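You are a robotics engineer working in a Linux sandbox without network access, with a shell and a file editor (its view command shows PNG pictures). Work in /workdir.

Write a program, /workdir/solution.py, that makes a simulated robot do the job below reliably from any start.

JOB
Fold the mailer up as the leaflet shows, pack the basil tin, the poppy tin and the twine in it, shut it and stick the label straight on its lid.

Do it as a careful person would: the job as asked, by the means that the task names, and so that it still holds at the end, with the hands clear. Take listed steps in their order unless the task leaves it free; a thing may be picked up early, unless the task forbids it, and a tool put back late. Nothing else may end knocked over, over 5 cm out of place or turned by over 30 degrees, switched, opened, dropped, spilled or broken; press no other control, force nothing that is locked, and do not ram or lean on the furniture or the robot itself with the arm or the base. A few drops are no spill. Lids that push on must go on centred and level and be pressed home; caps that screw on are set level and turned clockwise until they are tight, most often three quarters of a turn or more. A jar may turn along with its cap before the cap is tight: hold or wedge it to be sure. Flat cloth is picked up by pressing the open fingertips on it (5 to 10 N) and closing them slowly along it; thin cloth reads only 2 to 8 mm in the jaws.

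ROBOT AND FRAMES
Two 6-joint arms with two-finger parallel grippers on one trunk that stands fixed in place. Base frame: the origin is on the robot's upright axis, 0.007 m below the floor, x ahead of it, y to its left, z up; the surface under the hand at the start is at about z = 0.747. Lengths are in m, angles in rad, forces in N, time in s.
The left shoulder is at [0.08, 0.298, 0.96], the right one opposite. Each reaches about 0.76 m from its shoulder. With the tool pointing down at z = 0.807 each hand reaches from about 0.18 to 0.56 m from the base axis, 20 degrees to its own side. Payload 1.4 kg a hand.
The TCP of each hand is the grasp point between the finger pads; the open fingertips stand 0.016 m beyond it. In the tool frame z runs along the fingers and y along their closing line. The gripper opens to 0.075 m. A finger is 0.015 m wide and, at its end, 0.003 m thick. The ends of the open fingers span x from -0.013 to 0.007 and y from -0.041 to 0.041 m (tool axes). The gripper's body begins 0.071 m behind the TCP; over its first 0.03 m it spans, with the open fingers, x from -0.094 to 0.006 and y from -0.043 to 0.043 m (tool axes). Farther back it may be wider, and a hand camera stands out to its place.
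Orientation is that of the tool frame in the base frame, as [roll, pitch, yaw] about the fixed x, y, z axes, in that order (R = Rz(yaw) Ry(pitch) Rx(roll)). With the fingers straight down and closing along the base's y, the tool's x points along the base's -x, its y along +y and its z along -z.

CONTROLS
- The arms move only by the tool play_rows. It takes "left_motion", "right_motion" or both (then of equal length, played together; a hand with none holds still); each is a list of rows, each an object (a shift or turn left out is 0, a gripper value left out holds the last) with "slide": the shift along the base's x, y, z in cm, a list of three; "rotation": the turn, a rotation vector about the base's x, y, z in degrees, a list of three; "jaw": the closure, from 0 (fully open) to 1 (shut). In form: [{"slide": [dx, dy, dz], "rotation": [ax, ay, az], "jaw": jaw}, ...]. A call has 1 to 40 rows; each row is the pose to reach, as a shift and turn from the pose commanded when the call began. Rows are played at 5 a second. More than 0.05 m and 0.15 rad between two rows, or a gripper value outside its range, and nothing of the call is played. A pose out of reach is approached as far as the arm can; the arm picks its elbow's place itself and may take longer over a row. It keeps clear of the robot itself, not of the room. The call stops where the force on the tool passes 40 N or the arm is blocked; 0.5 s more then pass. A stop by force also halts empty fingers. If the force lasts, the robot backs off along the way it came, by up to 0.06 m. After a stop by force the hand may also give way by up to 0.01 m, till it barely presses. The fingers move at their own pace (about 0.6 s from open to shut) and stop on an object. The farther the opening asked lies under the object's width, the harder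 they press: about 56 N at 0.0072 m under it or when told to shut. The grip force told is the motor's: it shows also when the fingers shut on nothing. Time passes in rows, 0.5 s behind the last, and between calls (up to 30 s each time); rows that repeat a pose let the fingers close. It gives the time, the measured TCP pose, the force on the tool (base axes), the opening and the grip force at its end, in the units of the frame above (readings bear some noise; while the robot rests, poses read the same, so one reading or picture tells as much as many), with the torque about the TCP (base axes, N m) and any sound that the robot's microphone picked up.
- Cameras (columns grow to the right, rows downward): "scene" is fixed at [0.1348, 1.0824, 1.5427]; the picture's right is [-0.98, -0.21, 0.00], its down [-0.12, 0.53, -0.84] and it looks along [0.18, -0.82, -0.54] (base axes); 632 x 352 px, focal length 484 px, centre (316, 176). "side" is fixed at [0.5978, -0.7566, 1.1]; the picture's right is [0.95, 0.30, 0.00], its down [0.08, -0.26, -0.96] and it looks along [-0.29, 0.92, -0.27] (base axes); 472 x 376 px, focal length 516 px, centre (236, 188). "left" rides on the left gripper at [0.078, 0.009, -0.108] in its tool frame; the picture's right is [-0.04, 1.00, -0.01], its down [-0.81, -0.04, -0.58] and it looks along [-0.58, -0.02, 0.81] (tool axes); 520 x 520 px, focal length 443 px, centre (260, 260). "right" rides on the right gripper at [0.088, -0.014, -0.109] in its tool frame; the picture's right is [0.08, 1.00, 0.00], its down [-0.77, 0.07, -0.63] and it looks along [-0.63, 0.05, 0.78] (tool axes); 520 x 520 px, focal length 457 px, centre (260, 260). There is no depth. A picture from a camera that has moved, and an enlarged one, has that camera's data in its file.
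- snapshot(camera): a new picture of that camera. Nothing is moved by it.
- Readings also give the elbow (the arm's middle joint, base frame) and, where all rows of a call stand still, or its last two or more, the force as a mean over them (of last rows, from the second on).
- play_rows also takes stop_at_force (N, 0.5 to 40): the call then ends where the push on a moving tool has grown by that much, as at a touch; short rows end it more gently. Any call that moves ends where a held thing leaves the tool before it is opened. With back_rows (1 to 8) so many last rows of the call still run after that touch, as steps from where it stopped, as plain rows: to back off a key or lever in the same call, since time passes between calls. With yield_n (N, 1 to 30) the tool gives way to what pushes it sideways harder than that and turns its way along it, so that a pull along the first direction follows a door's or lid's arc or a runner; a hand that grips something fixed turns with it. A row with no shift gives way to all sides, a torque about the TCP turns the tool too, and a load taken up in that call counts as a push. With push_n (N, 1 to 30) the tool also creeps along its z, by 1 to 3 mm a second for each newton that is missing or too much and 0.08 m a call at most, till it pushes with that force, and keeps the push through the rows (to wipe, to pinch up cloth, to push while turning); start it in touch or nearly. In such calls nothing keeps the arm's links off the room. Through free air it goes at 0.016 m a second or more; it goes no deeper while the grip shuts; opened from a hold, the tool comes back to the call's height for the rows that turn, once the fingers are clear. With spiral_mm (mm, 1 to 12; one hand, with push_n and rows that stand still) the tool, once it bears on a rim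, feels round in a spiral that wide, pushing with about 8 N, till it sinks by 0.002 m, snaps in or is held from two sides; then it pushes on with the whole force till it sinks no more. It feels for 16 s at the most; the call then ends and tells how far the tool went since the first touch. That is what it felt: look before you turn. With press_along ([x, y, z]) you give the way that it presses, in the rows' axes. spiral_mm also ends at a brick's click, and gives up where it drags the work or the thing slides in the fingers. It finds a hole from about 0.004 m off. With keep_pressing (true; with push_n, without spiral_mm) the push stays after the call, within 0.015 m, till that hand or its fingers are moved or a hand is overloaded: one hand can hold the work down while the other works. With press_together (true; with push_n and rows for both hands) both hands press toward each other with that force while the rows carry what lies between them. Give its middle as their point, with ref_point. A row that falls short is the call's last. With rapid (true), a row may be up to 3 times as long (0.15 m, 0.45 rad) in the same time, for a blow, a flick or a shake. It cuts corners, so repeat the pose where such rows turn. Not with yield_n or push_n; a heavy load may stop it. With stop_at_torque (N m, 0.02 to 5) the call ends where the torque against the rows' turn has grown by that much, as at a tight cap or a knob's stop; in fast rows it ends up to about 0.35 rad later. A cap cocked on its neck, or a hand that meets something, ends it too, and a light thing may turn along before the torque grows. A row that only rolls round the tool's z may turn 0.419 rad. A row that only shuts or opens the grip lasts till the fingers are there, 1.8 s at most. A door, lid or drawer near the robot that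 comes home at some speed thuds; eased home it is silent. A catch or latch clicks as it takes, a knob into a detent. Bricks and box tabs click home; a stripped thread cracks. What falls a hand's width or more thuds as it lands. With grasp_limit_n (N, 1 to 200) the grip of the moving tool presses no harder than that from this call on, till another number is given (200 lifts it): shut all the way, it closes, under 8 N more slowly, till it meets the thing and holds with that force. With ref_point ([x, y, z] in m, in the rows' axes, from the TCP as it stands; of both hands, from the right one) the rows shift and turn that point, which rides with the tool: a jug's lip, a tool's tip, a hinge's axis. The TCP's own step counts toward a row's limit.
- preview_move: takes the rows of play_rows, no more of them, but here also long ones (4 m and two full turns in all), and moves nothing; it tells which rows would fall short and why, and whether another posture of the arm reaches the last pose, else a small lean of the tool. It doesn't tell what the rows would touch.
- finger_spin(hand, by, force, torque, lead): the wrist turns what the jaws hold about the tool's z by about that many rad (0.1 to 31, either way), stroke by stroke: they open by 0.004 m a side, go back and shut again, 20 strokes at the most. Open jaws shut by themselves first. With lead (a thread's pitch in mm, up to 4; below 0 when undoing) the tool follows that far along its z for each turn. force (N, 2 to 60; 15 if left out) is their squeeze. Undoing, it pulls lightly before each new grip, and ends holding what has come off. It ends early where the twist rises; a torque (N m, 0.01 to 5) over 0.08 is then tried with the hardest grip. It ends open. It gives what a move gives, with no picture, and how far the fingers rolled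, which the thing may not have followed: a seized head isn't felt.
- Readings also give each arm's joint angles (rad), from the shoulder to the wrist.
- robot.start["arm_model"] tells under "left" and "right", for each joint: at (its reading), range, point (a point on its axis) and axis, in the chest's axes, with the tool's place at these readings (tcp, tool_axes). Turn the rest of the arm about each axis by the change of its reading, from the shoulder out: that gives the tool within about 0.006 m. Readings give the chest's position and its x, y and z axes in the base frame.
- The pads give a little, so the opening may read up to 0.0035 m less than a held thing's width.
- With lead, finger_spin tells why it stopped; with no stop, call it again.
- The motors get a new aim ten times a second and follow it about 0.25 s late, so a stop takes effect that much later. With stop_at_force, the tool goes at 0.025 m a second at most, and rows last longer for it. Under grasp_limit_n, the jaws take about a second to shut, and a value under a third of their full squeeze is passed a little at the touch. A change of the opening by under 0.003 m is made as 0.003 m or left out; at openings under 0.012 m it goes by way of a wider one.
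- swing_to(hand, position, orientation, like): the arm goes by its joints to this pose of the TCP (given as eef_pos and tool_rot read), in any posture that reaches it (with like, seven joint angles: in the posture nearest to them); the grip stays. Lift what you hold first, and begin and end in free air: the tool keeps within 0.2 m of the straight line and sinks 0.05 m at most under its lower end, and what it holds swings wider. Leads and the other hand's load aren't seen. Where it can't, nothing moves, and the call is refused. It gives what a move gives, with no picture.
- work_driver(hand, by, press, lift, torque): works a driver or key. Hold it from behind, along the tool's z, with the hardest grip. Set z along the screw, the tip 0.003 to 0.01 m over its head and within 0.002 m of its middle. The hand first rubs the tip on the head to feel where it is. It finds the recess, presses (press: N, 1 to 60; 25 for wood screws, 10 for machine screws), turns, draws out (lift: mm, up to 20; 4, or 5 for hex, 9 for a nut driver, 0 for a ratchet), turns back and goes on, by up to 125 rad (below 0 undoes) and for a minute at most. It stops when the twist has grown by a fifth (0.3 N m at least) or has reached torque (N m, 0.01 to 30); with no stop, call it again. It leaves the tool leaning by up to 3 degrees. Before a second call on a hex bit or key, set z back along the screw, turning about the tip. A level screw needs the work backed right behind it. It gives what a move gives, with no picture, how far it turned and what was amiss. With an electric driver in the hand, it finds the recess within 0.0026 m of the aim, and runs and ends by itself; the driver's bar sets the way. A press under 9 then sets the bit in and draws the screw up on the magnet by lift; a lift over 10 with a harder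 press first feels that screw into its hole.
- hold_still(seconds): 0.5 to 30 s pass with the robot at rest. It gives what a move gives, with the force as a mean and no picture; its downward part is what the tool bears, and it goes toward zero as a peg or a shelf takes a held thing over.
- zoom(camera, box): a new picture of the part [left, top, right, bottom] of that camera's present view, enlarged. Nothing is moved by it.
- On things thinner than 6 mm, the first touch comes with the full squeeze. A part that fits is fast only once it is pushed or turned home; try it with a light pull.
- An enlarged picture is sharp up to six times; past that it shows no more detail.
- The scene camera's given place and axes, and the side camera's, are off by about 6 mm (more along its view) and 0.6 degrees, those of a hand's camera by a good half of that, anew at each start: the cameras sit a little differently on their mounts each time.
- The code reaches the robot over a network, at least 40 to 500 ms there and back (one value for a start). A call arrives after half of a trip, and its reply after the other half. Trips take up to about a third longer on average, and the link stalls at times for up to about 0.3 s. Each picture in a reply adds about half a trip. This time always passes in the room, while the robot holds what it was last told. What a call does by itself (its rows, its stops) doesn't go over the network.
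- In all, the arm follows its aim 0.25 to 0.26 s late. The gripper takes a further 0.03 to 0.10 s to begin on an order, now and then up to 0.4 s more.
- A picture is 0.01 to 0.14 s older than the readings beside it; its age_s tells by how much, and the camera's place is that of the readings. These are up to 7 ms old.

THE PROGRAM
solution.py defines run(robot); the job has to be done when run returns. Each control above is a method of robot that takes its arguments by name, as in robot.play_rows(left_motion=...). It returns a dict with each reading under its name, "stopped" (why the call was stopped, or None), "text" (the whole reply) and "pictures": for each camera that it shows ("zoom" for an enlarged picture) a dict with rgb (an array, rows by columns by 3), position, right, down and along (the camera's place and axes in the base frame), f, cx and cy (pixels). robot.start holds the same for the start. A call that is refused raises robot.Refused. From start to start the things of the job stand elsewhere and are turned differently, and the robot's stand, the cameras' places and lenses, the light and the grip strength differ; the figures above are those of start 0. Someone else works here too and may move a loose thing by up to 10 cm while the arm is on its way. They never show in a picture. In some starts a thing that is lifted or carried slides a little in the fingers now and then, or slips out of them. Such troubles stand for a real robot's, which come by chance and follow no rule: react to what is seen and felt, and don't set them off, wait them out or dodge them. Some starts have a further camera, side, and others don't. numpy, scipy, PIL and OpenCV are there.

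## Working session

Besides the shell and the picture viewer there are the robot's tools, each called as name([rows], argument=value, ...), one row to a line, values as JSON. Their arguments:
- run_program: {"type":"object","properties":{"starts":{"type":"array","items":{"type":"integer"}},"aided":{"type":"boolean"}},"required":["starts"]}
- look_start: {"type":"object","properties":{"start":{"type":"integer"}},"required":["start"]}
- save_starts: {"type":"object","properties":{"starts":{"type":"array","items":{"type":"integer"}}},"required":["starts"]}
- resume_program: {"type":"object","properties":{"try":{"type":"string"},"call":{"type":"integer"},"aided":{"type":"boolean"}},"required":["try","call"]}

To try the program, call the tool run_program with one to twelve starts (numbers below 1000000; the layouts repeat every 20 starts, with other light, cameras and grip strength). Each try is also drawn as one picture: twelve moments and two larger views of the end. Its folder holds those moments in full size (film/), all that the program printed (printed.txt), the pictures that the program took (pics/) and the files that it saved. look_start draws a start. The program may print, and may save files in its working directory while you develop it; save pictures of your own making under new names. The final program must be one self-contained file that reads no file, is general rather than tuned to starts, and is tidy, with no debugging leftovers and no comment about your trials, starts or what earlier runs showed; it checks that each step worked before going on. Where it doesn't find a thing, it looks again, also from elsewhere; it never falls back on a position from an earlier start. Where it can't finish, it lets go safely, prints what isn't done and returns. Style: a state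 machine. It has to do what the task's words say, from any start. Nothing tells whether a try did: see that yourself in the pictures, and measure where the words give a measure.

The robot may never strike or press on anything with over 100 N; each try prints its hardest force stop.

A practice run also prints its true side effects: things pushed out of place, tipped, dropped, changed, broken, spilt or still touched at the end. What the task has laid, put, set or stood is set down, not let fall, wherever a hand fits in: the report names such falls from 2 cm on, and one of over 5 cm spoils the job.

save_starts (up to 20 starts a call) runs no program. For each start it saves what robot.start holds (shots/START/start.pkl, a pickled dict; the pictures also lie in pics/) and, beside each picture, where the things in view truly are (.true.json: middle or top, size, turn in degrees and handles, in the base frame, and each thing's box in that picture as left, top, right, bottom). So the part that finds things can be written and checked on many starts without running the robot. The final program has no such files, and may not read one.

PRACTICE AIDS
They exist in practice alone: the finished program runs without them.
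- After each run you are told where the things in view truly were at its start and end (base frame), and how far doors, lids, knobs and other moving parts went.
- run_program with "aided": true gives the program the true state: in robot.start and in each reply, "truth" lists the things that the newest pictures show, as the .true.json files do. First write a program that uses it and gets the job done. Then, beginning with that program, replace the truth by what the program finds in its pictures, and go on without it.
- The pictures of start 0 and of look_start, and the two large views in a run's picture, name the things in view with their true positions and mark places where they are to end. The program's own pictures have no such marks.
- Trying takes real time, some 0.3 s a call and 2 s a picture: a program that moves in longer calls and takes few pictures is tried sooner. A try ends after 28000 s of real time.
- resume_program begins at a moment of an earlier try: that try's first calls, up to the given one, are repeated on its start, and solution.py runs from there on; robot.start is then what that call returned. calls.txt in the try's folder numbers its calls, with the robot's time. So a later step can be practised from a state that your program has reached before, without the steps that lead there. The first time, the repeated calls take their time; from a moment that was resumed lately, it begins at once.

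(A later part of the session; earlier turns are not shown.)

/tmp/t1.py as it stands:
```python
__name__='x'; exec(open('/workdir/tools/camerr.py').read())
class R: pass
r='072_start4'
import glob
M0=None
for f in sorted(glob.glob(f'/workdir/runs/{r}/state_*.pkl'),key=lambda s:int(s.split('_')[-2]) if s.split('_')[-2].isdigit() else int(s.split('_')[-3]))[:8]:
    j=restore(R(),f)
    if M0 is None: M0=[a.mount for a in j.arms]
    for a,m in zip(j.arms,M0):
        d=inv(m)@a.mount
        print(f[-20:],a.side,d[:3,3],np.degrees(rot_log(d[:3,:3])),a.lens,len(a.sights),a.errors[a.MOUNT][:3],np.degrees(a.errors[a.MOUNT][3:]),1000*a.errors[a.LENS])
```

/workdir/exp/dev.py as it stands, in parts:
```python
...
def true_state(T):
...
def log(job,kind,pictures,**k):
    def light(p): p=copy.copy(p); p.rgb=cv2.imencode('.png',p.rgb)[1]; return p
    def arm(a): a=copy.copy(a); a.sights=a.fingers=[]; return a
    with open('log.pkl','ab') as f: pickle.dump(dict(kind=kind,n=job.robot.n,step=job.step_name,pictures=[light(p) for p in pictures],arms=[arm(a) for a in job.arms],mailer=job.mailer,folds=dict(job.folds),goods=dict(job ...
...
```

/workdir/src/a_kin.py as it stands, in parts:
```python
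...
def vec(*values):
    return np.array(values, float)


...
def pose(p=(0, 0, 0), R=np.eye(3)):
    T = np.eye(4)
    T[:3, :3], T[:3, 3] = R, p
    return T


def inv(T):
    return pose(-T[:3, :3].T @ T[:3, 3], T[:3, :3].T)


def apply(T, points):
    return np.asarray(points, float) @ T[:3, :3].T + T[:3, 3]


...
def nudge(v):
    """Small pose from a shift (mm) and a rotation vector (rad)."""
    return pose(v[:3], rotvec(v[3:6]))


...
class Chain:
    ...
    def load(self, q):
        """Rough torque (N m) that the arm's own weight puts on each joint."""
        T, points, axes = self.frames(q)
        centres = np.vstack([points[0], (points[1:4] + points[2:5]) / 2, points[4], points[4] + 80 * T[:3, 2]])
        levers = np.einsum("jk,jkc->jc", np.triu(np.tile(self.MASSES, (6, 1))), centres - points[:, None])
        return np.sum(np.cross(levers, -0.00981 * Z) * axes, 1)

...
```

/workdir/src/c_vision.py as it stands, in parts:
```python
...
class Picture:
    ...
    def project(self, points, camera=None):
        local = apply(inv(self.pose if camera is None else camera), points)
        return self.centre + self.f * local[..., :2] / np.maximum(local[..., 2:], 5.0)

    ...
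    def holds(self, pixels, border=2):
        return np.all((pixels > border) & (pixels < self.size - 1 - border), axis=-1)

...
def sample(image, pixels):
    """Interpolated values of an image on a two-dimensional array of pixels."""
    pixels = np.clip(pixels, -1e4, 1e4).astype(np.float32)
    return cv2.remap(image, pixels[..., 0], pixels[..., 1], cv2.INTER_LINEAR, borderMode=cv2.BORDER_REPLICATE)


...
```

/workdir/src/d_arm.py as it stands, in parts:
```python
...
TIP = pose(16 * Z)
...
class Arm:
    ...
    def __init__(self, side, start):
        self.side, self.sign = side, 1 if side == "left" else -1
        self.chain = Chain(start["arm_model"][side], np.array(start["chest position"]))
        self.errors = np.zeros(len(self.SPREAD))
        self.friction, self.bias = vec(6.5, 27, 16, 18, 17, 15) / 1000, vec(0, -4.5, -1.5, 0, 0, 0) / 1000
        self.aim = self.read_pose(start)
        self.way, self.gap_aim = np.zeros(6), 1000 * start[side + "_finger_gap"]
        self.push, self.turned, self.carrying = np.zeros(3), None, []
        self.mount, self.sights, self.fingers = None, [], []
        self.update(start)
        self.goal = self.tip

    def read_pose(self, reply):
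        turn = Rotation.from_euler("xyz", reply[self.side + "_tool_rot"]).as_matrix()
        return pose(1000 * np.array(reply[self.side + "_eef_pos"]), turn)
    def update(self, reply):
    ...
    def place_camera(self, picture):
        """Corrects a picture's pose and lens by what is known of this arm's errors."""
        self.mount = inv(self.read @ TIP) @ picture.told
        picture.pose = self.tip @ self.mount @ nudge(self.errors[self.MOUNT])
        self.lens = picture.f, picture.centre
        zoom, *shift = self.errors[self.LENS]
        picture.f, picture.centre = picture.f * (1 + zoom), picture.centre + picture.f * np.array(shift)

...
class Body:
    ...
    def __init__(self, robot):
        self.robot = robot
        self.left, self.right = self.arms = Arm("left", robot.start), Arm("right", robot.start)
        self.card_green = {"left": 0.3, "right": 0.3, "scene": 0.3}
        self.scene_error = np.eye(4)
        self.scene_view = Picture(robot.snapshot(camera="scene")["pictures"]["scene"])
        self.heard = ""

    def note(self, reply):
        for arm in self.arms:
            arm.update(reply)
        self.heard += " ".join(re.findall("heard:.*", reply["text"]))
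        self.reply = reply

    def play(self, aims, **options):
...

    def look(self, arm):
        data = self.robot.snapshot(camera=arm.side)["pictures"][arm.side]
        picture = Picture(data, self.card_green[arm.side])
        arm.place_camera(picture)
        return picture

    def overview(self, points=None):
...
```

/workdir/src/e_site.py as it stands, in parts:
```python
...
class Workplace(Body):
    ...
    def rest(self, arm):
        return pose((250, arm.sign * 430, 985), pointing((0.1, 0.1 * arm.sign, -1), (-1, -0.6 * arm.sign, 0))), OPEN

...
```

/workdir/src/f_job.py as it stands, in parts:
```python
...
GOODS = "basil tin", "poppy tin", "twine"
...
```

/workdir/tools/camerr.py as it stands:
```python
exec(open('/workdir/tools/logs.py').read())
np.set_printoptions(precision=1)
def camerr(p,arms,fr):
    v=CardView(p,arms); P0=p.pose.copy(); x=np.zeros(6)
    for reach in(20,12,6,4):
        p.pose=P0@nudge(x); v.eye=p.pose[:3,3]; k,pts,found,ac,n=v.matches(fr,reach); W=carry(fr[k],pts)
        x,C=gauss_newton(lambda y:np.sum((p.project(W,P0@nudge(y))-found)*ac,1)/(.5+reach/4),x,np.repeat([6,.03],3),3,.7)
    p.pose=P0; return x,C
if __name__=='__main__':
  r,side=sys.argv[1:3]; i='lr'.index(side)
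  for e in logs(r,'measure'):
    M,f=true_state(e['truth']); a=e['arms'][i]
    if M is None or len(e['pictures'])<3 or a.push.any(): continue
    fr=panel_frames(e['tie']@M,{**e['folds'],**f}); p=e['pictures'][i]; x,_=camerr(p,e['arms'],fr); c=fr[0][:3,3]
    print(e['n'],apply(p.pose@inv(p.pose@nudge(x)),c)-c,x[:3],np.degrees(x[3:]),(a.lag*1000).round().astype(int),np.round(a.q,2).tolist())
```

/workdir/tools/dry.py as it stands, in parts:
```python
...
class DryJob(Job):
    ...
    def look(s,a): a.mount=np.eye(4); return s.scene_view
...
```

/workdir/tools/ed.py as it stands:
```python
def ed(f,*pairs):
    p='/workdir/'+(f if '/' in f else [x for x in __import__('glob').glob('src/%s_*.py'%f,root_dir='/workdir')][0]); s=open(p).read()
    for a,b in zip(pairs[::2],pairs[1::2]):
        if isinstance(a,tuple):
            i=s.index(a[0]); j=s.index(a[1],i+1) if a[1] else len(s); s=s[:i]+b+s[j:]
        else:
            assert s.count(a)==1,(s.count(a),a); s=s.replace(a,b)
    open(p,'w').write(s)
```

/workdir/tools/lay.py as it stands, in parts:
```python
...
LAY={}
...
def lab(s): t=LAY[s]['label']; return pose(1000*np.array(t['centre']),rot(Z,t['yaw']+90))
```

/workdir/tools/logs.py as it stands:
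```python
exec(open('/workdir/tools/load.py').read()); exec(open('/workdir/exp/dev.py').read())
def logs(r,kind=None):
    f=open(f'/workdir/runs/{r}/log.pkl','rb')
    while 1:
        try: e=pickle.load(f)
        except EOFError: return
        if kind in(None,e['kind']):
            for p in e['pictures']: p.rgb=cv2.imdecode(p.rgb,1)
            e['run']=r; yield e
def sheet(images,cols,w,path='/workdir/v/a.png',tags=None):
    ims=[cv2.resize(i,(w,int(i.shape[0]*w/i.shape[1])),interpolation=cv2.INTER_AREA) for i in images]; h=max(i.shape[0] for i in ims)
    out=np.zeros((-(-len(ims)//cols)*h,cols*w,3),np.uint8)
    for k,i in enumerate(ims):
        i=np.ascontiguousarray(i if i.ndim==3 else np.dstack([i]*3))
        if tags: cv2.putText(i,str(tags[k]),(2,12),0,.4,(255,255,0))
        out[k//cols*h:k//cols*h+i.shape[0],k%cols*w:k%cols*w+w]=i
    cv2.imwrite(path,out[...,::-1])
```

```bash
cd /workdir && sed -i 's/\[:8\]/[1:9]/' /tmp/t1.py && python3 /tmp/t1.py; grep -n snapshot runs/072_start4/calls.txt | head -3; sed -n 112,120p runs/072_start4/calls.txt | cut -c1-300
```

```text
4/state_39_CLEAR.pkl left [0. 0. 0.] [0. 0. 0.] (363.1, array([259.5, 259.5])) 8 [ 0.1 -2.  11. ] [ 0.2 -0.  -0.1] [-4.6  1.4 -0.3]
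4/state_39_CLEAR.pkl right [0. 0. 0.] [0. 0. 0.] (369.2, array([259.5, 259.5])) 6 [-0.6  0.6  4.2] [ 0.8 -0.1 -0. ] [ 1.7 -0.6 -1.6]
/state_58_SQUARE.pkl left [-1.6 -0.1 -3.5] [ 0.2 -0.3 -0.3] (363.1, array([259.5, 259.5])) 8 [ 0.1 -2.  11. ] [ 0.2 -0.  -0.1] [-4.6  1.4 -0.3]
/state_58_SQUARE.pkl right [0. 0. 0.] [0. 0. 0.] (369.2, array([259.5, 259.5])) 6 [-0.6  0.6  4.2] [ 0.8 -0.1 -0. ] [ 1.7 -0.6 -1.6]
4/state_117_LIFT.pkl left [-0.8 -1.7 -1.3] [ 0.1 -0.1 -0.1] (363.1, array([259.5, 259.5])) 16 [-0.2 -1.3  9.6] [ 1.1 -0.1 -0.5] [-5.3  0.7 -1.9]
4/state_117_LIFT.pkl right [ 0.4 -0.7 -1.2] [ 0.8 -0.4  0.1] (369.2, array([259.5, 259.5])) 14 [ 1.8 -0.1  3.4] [ 1.2 -0.5  0.8] [-2.   0.7 -4.4]
4/state_132_LIFT.pkl left [-1.2 -1.6 -1.1] [ 0.1 -0.  -0.2] (363.1, array([259.5, 259.5])) 16 [-0.2 -1.3  9.6] [ 1.1 -0.1 -0.5] [-5.3  0.7 -1.9]
4/state_132_LIFT.pkl right [-0.7  0.  -2. ] [ 0.8  0.3 -0.2] (369.2, array([259.5, 259.5])) 14 [ 1.8 -0.1  3.4] [ 1.2 -0.5  0.8] [-2.   0.7 -4.4]
/state_148_FRONT.pkl left [-0.8 -1.1 -1.1] [ 0.1 -0.1 -0.1] (363.1, array([259.5, 259.5])) 16 [-0.2 -1.3  9.6] [ 1.1 -0.1 -0.5] [-5.3  0.7 -1.9]
/state_148_FRONT.pkl right [-1.5 -0.2 -1.2] [ 0.5  0.5 -0.3] (369.2, array([259.5, 259.5])) 14 [ 1.8 -0.1  3.4] [ 1.2 -0.5  0.8] [-2.   0.7 -4.4]
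/state_183_FRONT.pkl left [-0.3 -1.5 -2.5] [ 0.5 -0.5  0.1] (363.1, array([259.5, 259.5])) 16 [-0.2 -1.3  9.6] [ 1.1 -0.1 -0.5] [-5.3  0.7 -1.9]
/state_183_FRONT.pkl right [-1.5 -0.2 -1.2] [ 0.4  0.4 -0.3] (369.2, array([259.5, 259.5])) 14 [ 1.8 -0.1  3.4] [ 1.2 -0.5  0.8] [-2.   0.7 -4.4]
4/state_206_BACK.pkl left [ 0.  -1.4 -2.1] [ 0.5 -0.6  0.2] (363.1, array([259.5, 259.5])) 16 [-0.2 -1.3  9.6] [ 1.1 -0.1 -0.5] [-5.3  0.7 -1.9]
4/state_206_BACK.pkl right [-1.4  0.  -1.3] [ 0.4  0.5 -0.3] (369.2, array([259.5, 259.5])) 14 [ 1.8 -0.1  3.4] [ 1.2 -0.5  0.8] [-2.   0.7 -4.4]
e_222_RIGHT_EARS.pkl left [-0.8 -1.5 -1.3] [ 0.1 -0.1 -0.2] (363.1, array([259.5, 259.5])) 16 [-0.2 -1.3  9.6] [ 1.1 -0.1 -0.5] [-5.3  0.7 -1.9]
e_222_RIGHT_EARS.pkl right [-0.2  0.7 -3.8] [1.6 0.2 0.2] (369.2, array([259.5, 259.5])) 14 [ 1.8 -0.1  3.4] [ 1.2 -0.5  0.8] [-2.   0.7 -4.4]
1:1 0.2 s snapshot
3:3 5.3 s snapshot
7:7 17.0 s snapshot
112 263.1 s snapshot
113 269.3 s play_rows
114 272.7 s play_rows
115 273.1 s snapshot
116 273.5 s snapshot
117 274.0 s zoom
118 278.5 s play_rows
119 280.9 s play_rows
120 285.9 s play_rows
```

```bash
cd /workdir && cat > /tmp/e.py <<'E'
exec(open('tools/ed.py').read())
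ed('d','''        self.mount, self.sights, self.fingers = None, [], []
        self.update(start)
        self.goal = self.tip
''','''        self.update(start)
        picture = Picture(start["pictures"][side])
        self.mount, self.lens = inv(self.read @ TIP) @ picture.told, (picture.f, picture.centre)
        self.goal, self.sights, self.fingers = self.tip, [], []
''','''        self.mount = inv(self.read @ TIP) @ picture.told
        picture.pose = self.tip @ self.mount @ nudge(self.errors[self.MOUNT])
        self.lens = picture.f, picture.centre
''','''        picture.pose = self.tip @ inv(self.read @ TIP) @ picture.told @ nudge(self.errors[self.MOUNT])
''','''        self.heard = ""

''','''        self.heard, self.resting = "", False

''','''        self.reply = reply
''','''        self.resting = False
''','''    def look(self, arm):
''','''    def look(self, arm):
        """A picture from a hand's camera, once the arms have come to rest."""
        if not self.resting:
            self.note(self.robot.hold_still(seconds=0.7))
            self.resting = True
''')
E
python3 /tmp/e.py; grep -n "self.reply" src/* exp/dev.py tools/dry.py; cat start0/pics/000_left.json; cat tools/dry.py | head -70; cat tools/mtest.py
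```

```text
{"position": [0.2006, 0.2907, 1.1081], "right": [0.0546, 0.9983, 0.0205], "down": [0.8014, -0.056, 0.5955], "along": [0.5957, -0.016, -0.8031], "f": 443.0, "cx": 260.0, "cy": 260.0, "age_s": 0.047}# kinematic rehearsal of the whole job on saved layouts
import glob,sys,os
os.chdir('/tmp')
for f in sorted(glob.glob('/workdir/src/*.py'))+['/workdir/exp/dev.py','/workdir/tools/lay.py']: exec(compile(open(f).read(),f,'exec'))
VERB=os.environ.get('V'); FOOT={'left':[],'right':[]}
say=lambda *a: print(*a) if VERB else None
class Fake:
    class Refused(Exception): pass
    def __init__(s,k): s.start=pickle.load(open(f'/workdir/shots/{k}/start.pkl','rb')); s.n=s.t=0; s.k=k
    def snapshot(s,camera): return s.start
def card_green_at(*a): return .3
finger_edges=sight_blank=lambda *a:None
lim=lambda n: -11 if 'hands' in n or 'tin' in n else 0
_jn=Arm.joints_near; DEV={}
def jn(a,T):
    q=_jn(a,T); k=SEQ[-1]+a.side[0]; DEV[k]=max(DEV.get(k,0),np.degrees(apart(a.tip_at(q,0,a.errors),T)[1])); return q
Arm.joints_near=jn
class DryJob(Job):
    def find_mailer(s):
        s.clear_view(); s.mailer=true_state(list(LAY[s.robot.k].values()))[0]
    def measure(s,p): pass
    def check_label(s,p): pass
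    def glance(s,t): pass
    def settle(s,*a,**k): pass
    def look(s,a): a.mount=np.eye(4); return s.scene_view
    def spot_label(s,p): s.feeder=lab(s.robot.k)
    def find_again(s,n): s.view(s.left,s.goods[n].top,230)
    def spot_goods(s,p):
        for n in GOODS: t=LAY[s.robot.k][n]; s.goods[n]=Good(1000*vec(*t['centre'][:2],t['foot_top_z'][1]),500*t['size'][0])
    def pick_up(s,n,*a): s.width=2*s.goods[n].radius; s.target=n; Job.pick_up(s,n,*a)
    def set_down(s,n,f,*a): Job.set_down(s,n,f,*a); s.width=0; s.target=None; s.notes.append(f'{n[0]}{f[:2].round().astype(int)}') if s.step_name=='CLEAR' or a[-1]<50 else 0
    def checkpoint(s,step,k): s.step_name=step.name; say(step.name); SEQ.append(step.name)
    def play(s,aims,**k):
        s.robot.n+=1; s.heard='click click'; s.robot.t+=.7; worst={}
        for step in zip(*aims.values()):
            s.robot.t+=.2
            for arm,(q,gap) in zip(aims,step): arm.q=q; arm.gap_aim=gap; arm.gap=max(gap,s.width); arm.slack=0*q
            if s.mailer is None: continue
            for arm in aims:
                p,r=arm.balls(arm.q,arm.gap); o=s.other(arm); b,rb=o.balls(o.q,o.gap)
                d=dict(joint=arm.chain.margin(arm.q+arm.bend(arm.q)@arm.push)*100,hands=(cdist(p,b)-r[:,None]-rb).min()-15,stand=(box_distance(p,(-200,-440,0),(174,440,853))-r).min(),table=(p[:,2]-r)[r>10].min()-s.table)
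                if s.feeder is not None and s.step_name!='LABEL': d['feeder']=(feeder_distance(s.feeder,p)-r).min()
                d.update({n:(g.distance(p)-r).min() for n,g in s.goods.items() if n!=s.target})
                for n,v in d.items(): worst[arm.side[0]+':'+n]=min(v,worst.get(arm.side[0]+':'+n,99))
                fr=[f.name for f in traceback.extract_stack()]
                if 'travel' not in fr and 'drag' not in fr and s.step_name in('FRONT','LIFT','BACK','LEFT_EARS','RIGHT_EARS','LEFT_SIDE','RIGHT_SIDE','WING','SHUT'):
                    m=apply(inv(s.mailer),p); FOOT[arm.side].append((s.step_name,m,r))
        w=' '.join(f'{n}={v:.0f}' for n,v in worst.items() if v<lim(n))
        if w: s.bad.setdefault(s.step_name+'/'+[f for f in fr if f not in('move','play','work')][-1],[]).append({n:v for n,v in worst.items() if v<lim(n)})
Arm.lead=lambda a,q,w,p:q; Arm.short=lambda a:0*Z
def dry(k):
    job=DryJob(Fake(k)); job.width=0; job.target=None; job.notes=[]; job.bad={}; SEQ.clear(); DEV.clear()
    job.run()
    print(k,*['%d,%d,%d'%(*T[:2,3],round(yaw_of(T))) for T in job.stations.values()],*job.notes,*['%s~%d'%kv for kv in DEV.items() if kv[1]>3],' '.join(f'{k}{v}' for k,v in Counter(SEQ).items() if v>1))
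    if job.bad: print('    ',' | '.join(n+' '+' '.join(f'{k}={min(d.get(k,99) for d in L):.0f}' for k in {k for d in L for k in d}) for n,L in job.bad.items()))
    return job
if __name__=='__main__':
    for k in map(int,sys.argv[1:]): dry(k)
    pickle.dump(FOOT,open('/tmp/foot.pkl','wb'))
exec(open('/workdir/tools/logs.py').read())
def draw(v,M,f,c=(255,0,255)):
    im=v.picture.rgb.copy(); im[v.free==0]//=2; fr=panel_frames(M,f); px,_,_,w,seen=v.rims(fr,RIM_POINTS+v.near_faces(fr)[RIM_PANELS])
    for p in px[seen]: cv2.circle(im,tuple((p*8).astype(int).tolist()),7,c,-1,cv2.LINE_AA,3)
    return im
if __name__=='__main__':
  ims=[];tags=[]
  for r in sys.argv[1:]:
    r,*only=r.split(':'); prev=dict.fromkeys(PANELS,0.)
    for e in logs(r,'measure'):
        M,f=true_state(e['truth']); loose=[n for n in PANELS if e['folds'][n]!=prev[n]]; g=dict(e['folds']); prev={**e['folds'],**f}
        if only and str(e['n']) not in only: continue
        if 'front' in loose: loose+=['left front ear','right front ear']; g.update({n:-35 for n in loose[-2:]})
        t=time.time(); V=[CardView(p,e['arms']) for p in e['pictures'][:-1]]
        m,ff,sc,share=fit_shape(V,e['mailer'],g,loose); t=time.time()-t
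        d=inv(e['tie']@M)@m if M is not None else np.eye(4)
        print(e['step'][:7],e['n'],'%.2f'%share,'%.1f %.1f %.1f'%(*d[:2,3],yaw_of(d)),' '.join(f'{abbr(k)}={ff[k]:.0f}/{v:.0f}' for k,v in f.items() if abs(ff[k]-v)>(3 if k in('front','back') else 5)),'%.0fs'%t if t>4 else '')
        if only: ims+=[draw(v,m,ff) for v in V]
  if ims: sheet(ims,min(4,len(ims)),420)
```

```bash
cd /workdir && cat > /tmp/t2.py <<'E'
exec(open('/workdir/tools/logs.py').read())
import glob
ims=[];tags=[]
for r in sorted(glob.glob('/workdir/runs/07[12]_*')):
    r=r.split('/')[-1]
    if not os.path.exists(f'/workdir/runs/{r}/log.pkl'): continue
    for e in logs(r,'goods'): ims.append(e['pictures'][0].rgb); tags.append(r[:3]+r[9:]+':%d'%e['n'])
print(len(ims))
sheet(ims[:30],6,260,tags=tags)
E
python3 /tmp/t2.py
```

```text
31
```

View /workdir/v/a.png

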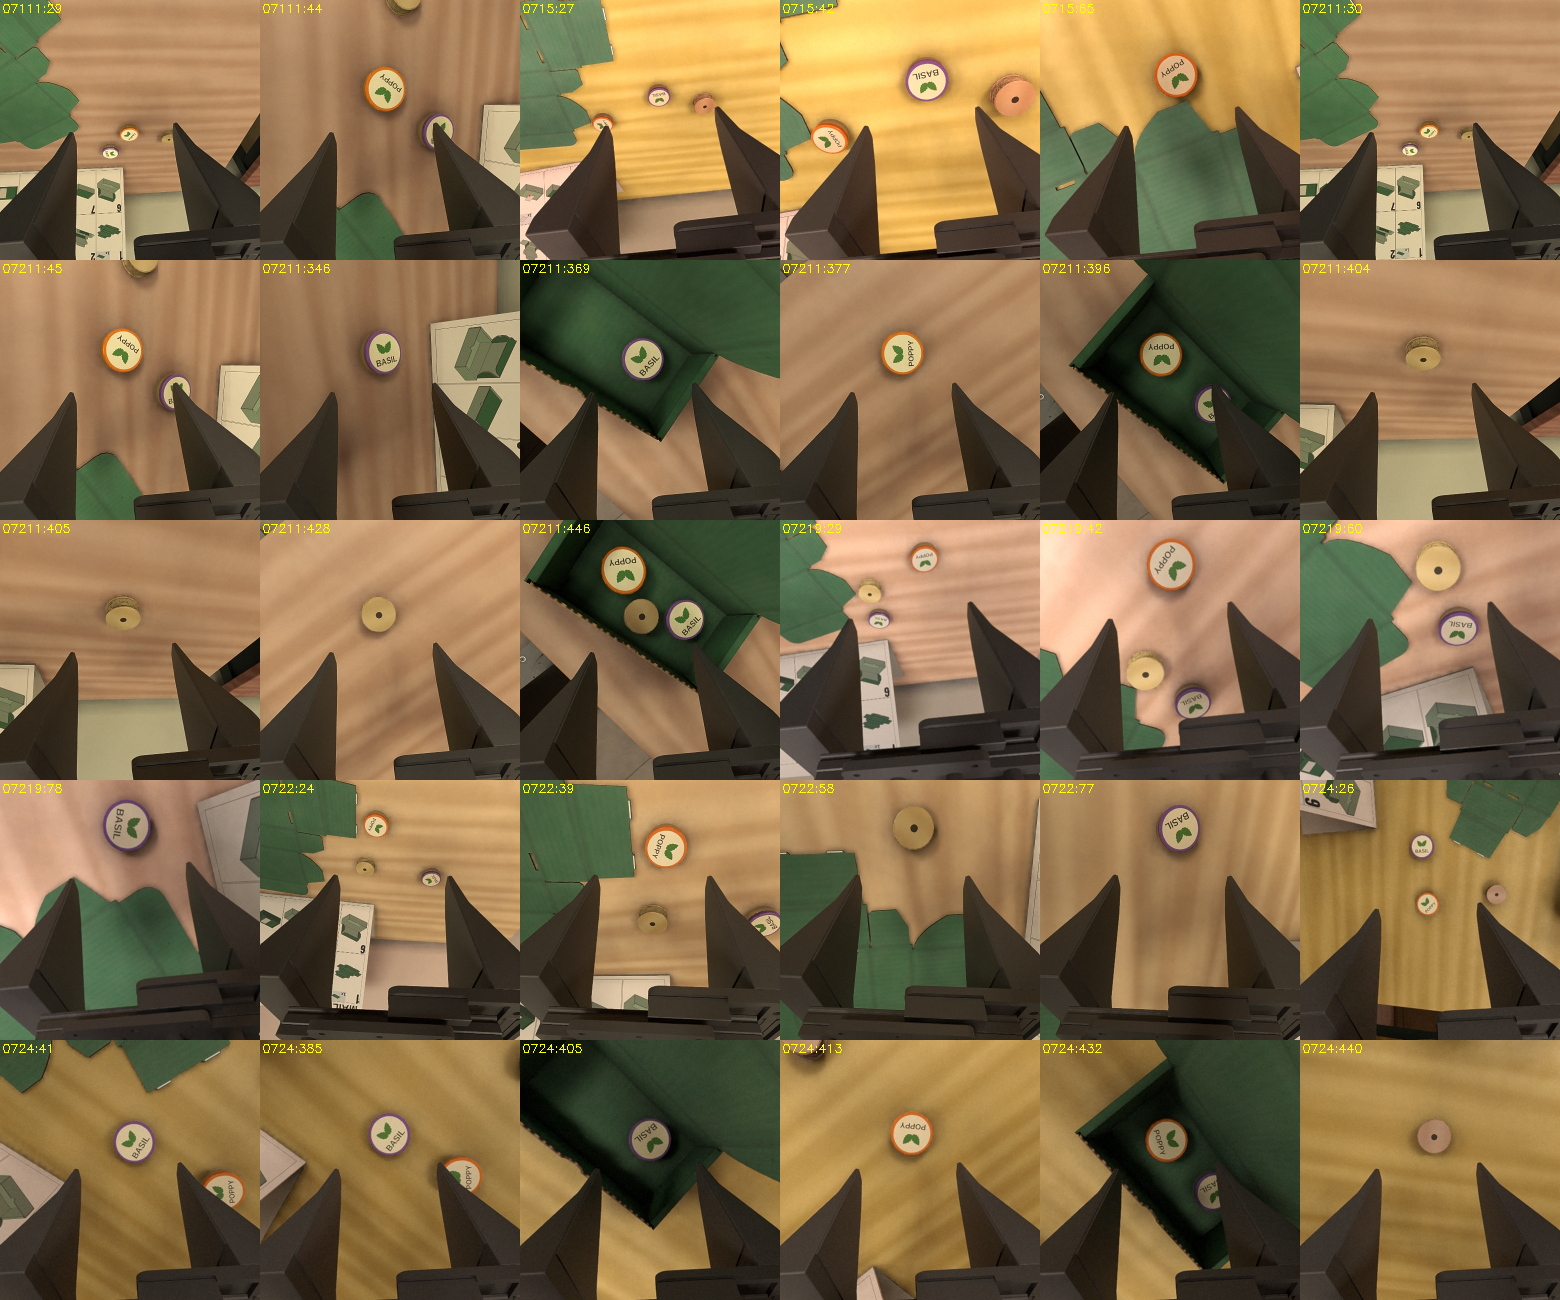

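```bash
cd /workdir && cat > /tmp/t3.py <<'E'
exec(open('/workdir/tools/logs.py').read())
import glob,json
ims=[];tags=[]
for k in sorted(map(int,os.listdir('shots'))):
    S=pickle.load(open(f'shots/{k}/start.pkl','rb'))
    for n in GOODS:
        best=None
        for f in glob.glob(f'shots/{k}/pics/*.true.json'):
            cam=f.split('_')[-1].split('.')[0]
            T=json.load(open(f)); T=T if isinstance(T,list) else T['things']
            for t in T:
                if t['name']==n:
                    p=Picture(S['pictures'][cam]); c=1000*vec(*t['centre'][:2],t['foot_top_z'][1]); s=p.f/np.linalg.norm(c-p.pose[:3,3])*(0.5 if cam=='side' else 1)
                    if t.get('tilt'): print(k,t)
                    if p.holds(p.project(c),15) and (best is None or s>best[0]): best=(s,p,c)
        if best:
            _,p,c=best; g=np.stack(np.meshgrid(np.arange(-40,40,.7),np.arange(40,-40,-.7),0.),-1)[:,:,0]+c
            ims.append(sample(p.rgb,p.project(g))); tags.append(f'{k}{n[0]}')
sheet(ims,15,100,tags=tags)
E
python3 /tmp/t3.py
```

```text
(no output)
```

View /workdir/v/a.png

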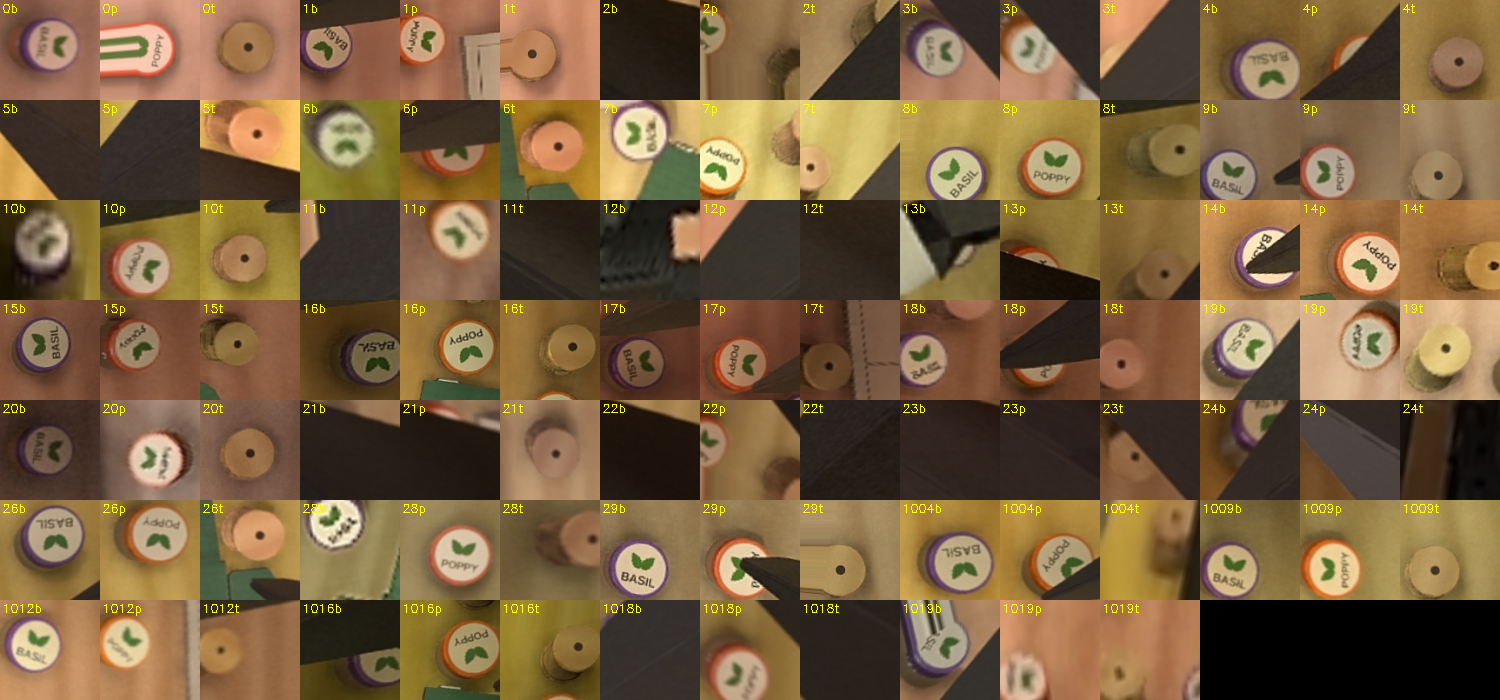

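```bash
cd /workdir && cat > /tmp/t2.py <<'E'
exec(open('/workdir/tools/logs.py').read())
import glob
ims=[];tags=[]
seen=set()
for r in sorted(glob.glob('/workdir/runs/0[67]*'))[::-1]:
    r=r.split('/')[-1]
    if not os.path.exists(f'/workdir/runs/{r}/log.pkl') or r[4:] in seen: continue
    for e in logs(r):
        if e['kind'] in('label','held'):
            seen.add(r[4:])
            for p in e['pictures']: ims.append(p.rgb); tags.append(r[:3]+' '+r[9:]+':%d'%e['n'])
            if e['n']>500: print([t for t in e['truth'] if 'label' in t['name']])
print(len(ims))
sheet(ims[:16],4,390,tags=tags)
E
python3 /tmp/t2.py
```

```text
[{'name': 'label', 'centre': [0.594, -0.246, 0.815], 'size': [0.06, 0.085, 0.0], 'yaw': -115.0, 'tilt': 0, 'foot_top_z': [0.815, 0.816]}, {'name': 'label feeder', 'centre': [0.63, -0.264, 0.778], 'size': [0.12, 0.118, 0.075], 'yaw': -115.0, 'tilt': 0, 'foot_top_z': [0.74, 0.815]}]
[{'name': 'label', 'centre': [0.406, -0.021, 0.845], 'size': [0.06, 0.085, 0.0], 'yaw': -93.0, 'tilt': 39, 'foot_top_z': [0.819, 0.871]}]
[{'name': 'label', 'centre': [0.569, -0.436, 0.816], 'size': [0.06, 0.085, 0.0], 'yaw': -69.0, 'tilt': 0, 'foot_top_z': [0.816, 0.817]}, {'name': 'label feeder', 'centre': [0.607, -0.422, 0.779], 'size': [0.12, 0.118, 0.075], 'yaw': -69.0, 'tilt': 0, 'foot_top_z': [0.741, 0.816]}]
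[{'name': 'label', 'centre': [0.394, -0.037, 0.846], 'size': [0.06, 0.085, 0.0], 'yaw': -92.0, 'tilt': 38, 'foot_top_z': [0.82, 0.872]}]
12
```

View /workdir/v/a.png

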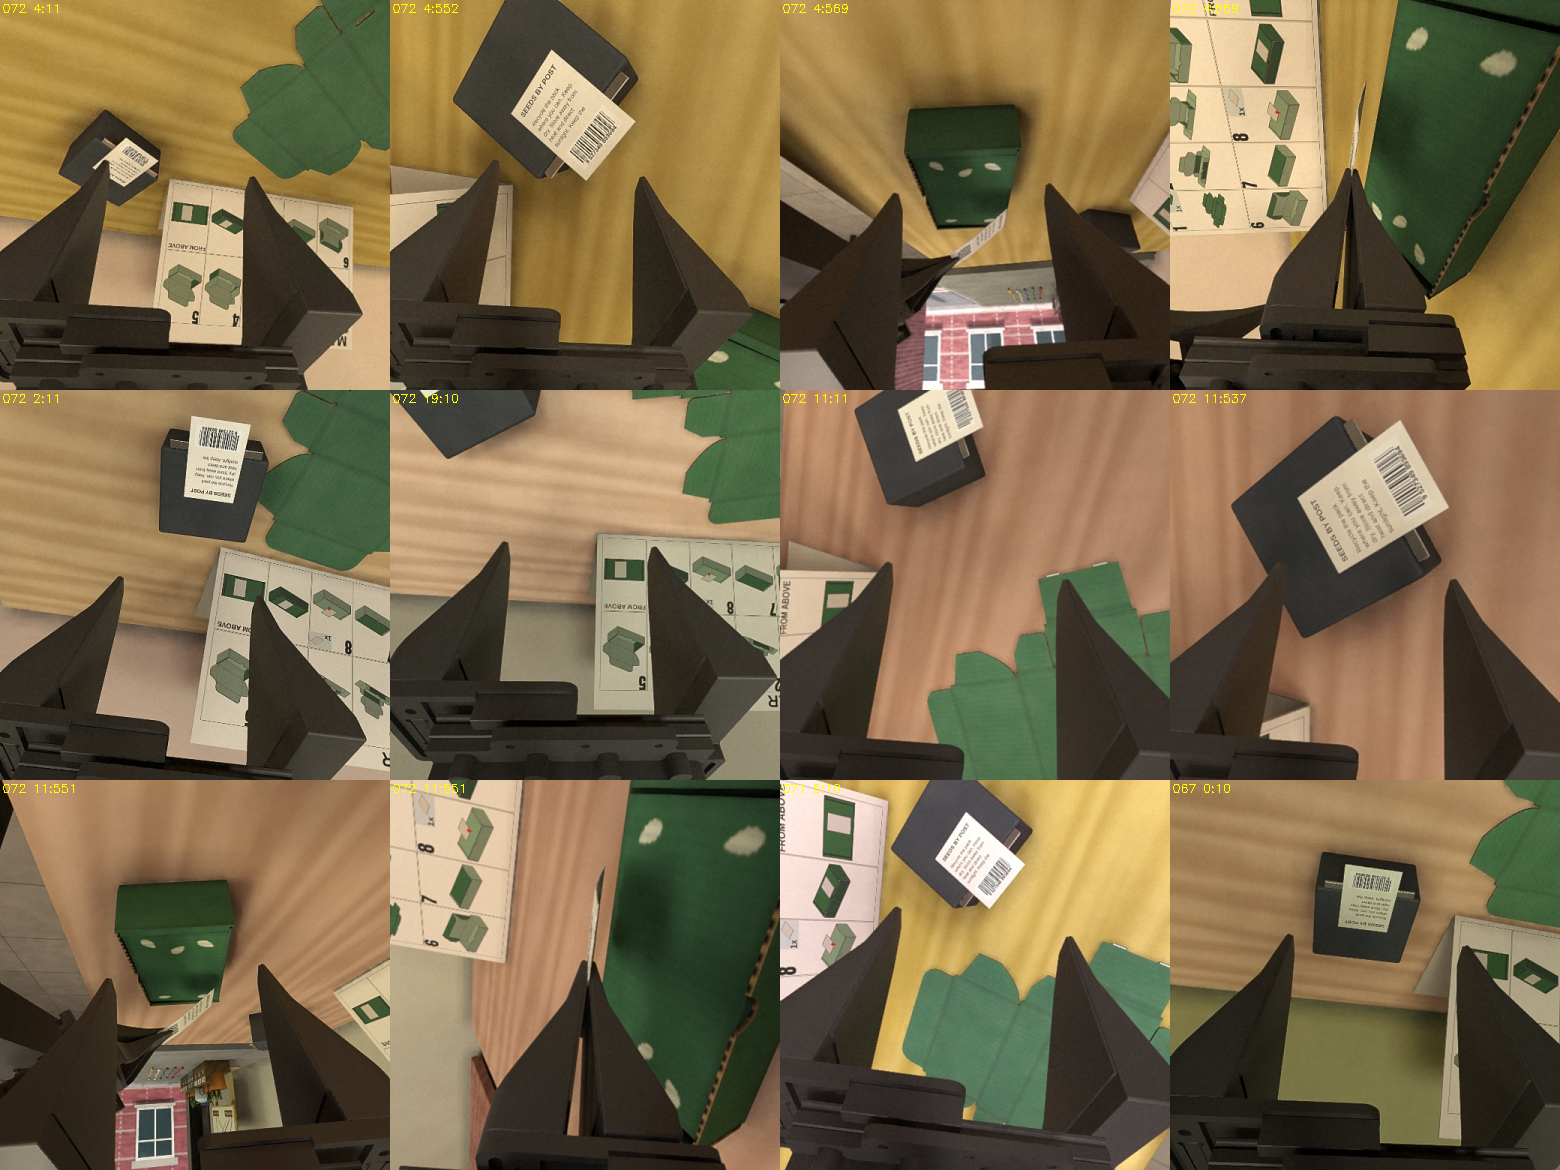

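```bash
cd /workdir && cat tools/lay.py; cat > /tmp/t4.py <<'E'
exec(open('/workdir/tools/logs.py').read()); exec(open('/workdir/tools/lay.py').read())
A=[];G=[]
for k,L in LAY.items():
    if 'label' not in L: continue
    l=L['label']; tb=L['mailer']['foot_top_z'][0]; f=L.get('label feeder'); m=L['mailer']
    T=lab(k); M=true_state(list(L.values()))[0]
    A.append([*1000*np.array(l['centre'][:2]),l['yaw']+90,*1000*np.array(l['size'][:2]),1000*(l['centre'][2]-tb),*(apply(inv(T),1000*np.array(f['centre']))[:2] if f else (40,0)),*(T-M)[:2,3]])
    G+=[[*1000*np.array(L[n]['centre'][:2]),*(1000*np.array(L[n]['centre'][:2])-M[:2,3])] for n in GOODS if n in L]
A=np.array(A); print(A.min(0),A.max(0),A.mean(0),sep='\n'); G=np.array(G); print(G.min(0),G.max(0),G.mean(0))
E
python3 /tmp/t4.py
```

```text
import json,glob
LAY={}
for s in range(20):
    o={}
    for f in glob.glob(f'/workdir/shots/{s}/pics/*.true.json'):
        for t in json.load(open(f))['things']: o[t['name']]=t
    LAY[s]=o
def lab(s): t=LAY[s]['label']; return pose(1000*np.array(t['centre']),rot(Z,t['yaw']+90))
[ 311.  -482.   -28.    60.    85.    75.    40.    -0.1    7.8 -412.5]
[ 678.   -93.    27.    60.    85.    76.    40.3    0.   278.  -189.7]
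[ 511.  -293.9   -1.3   60.    85.    75.1   40.    -0.   166.3 -291.7]
[ 210.    36.  -178.   113.4] [692.  577.  392.1 430.8] [493.4 271.9 148.7 274.2]
```

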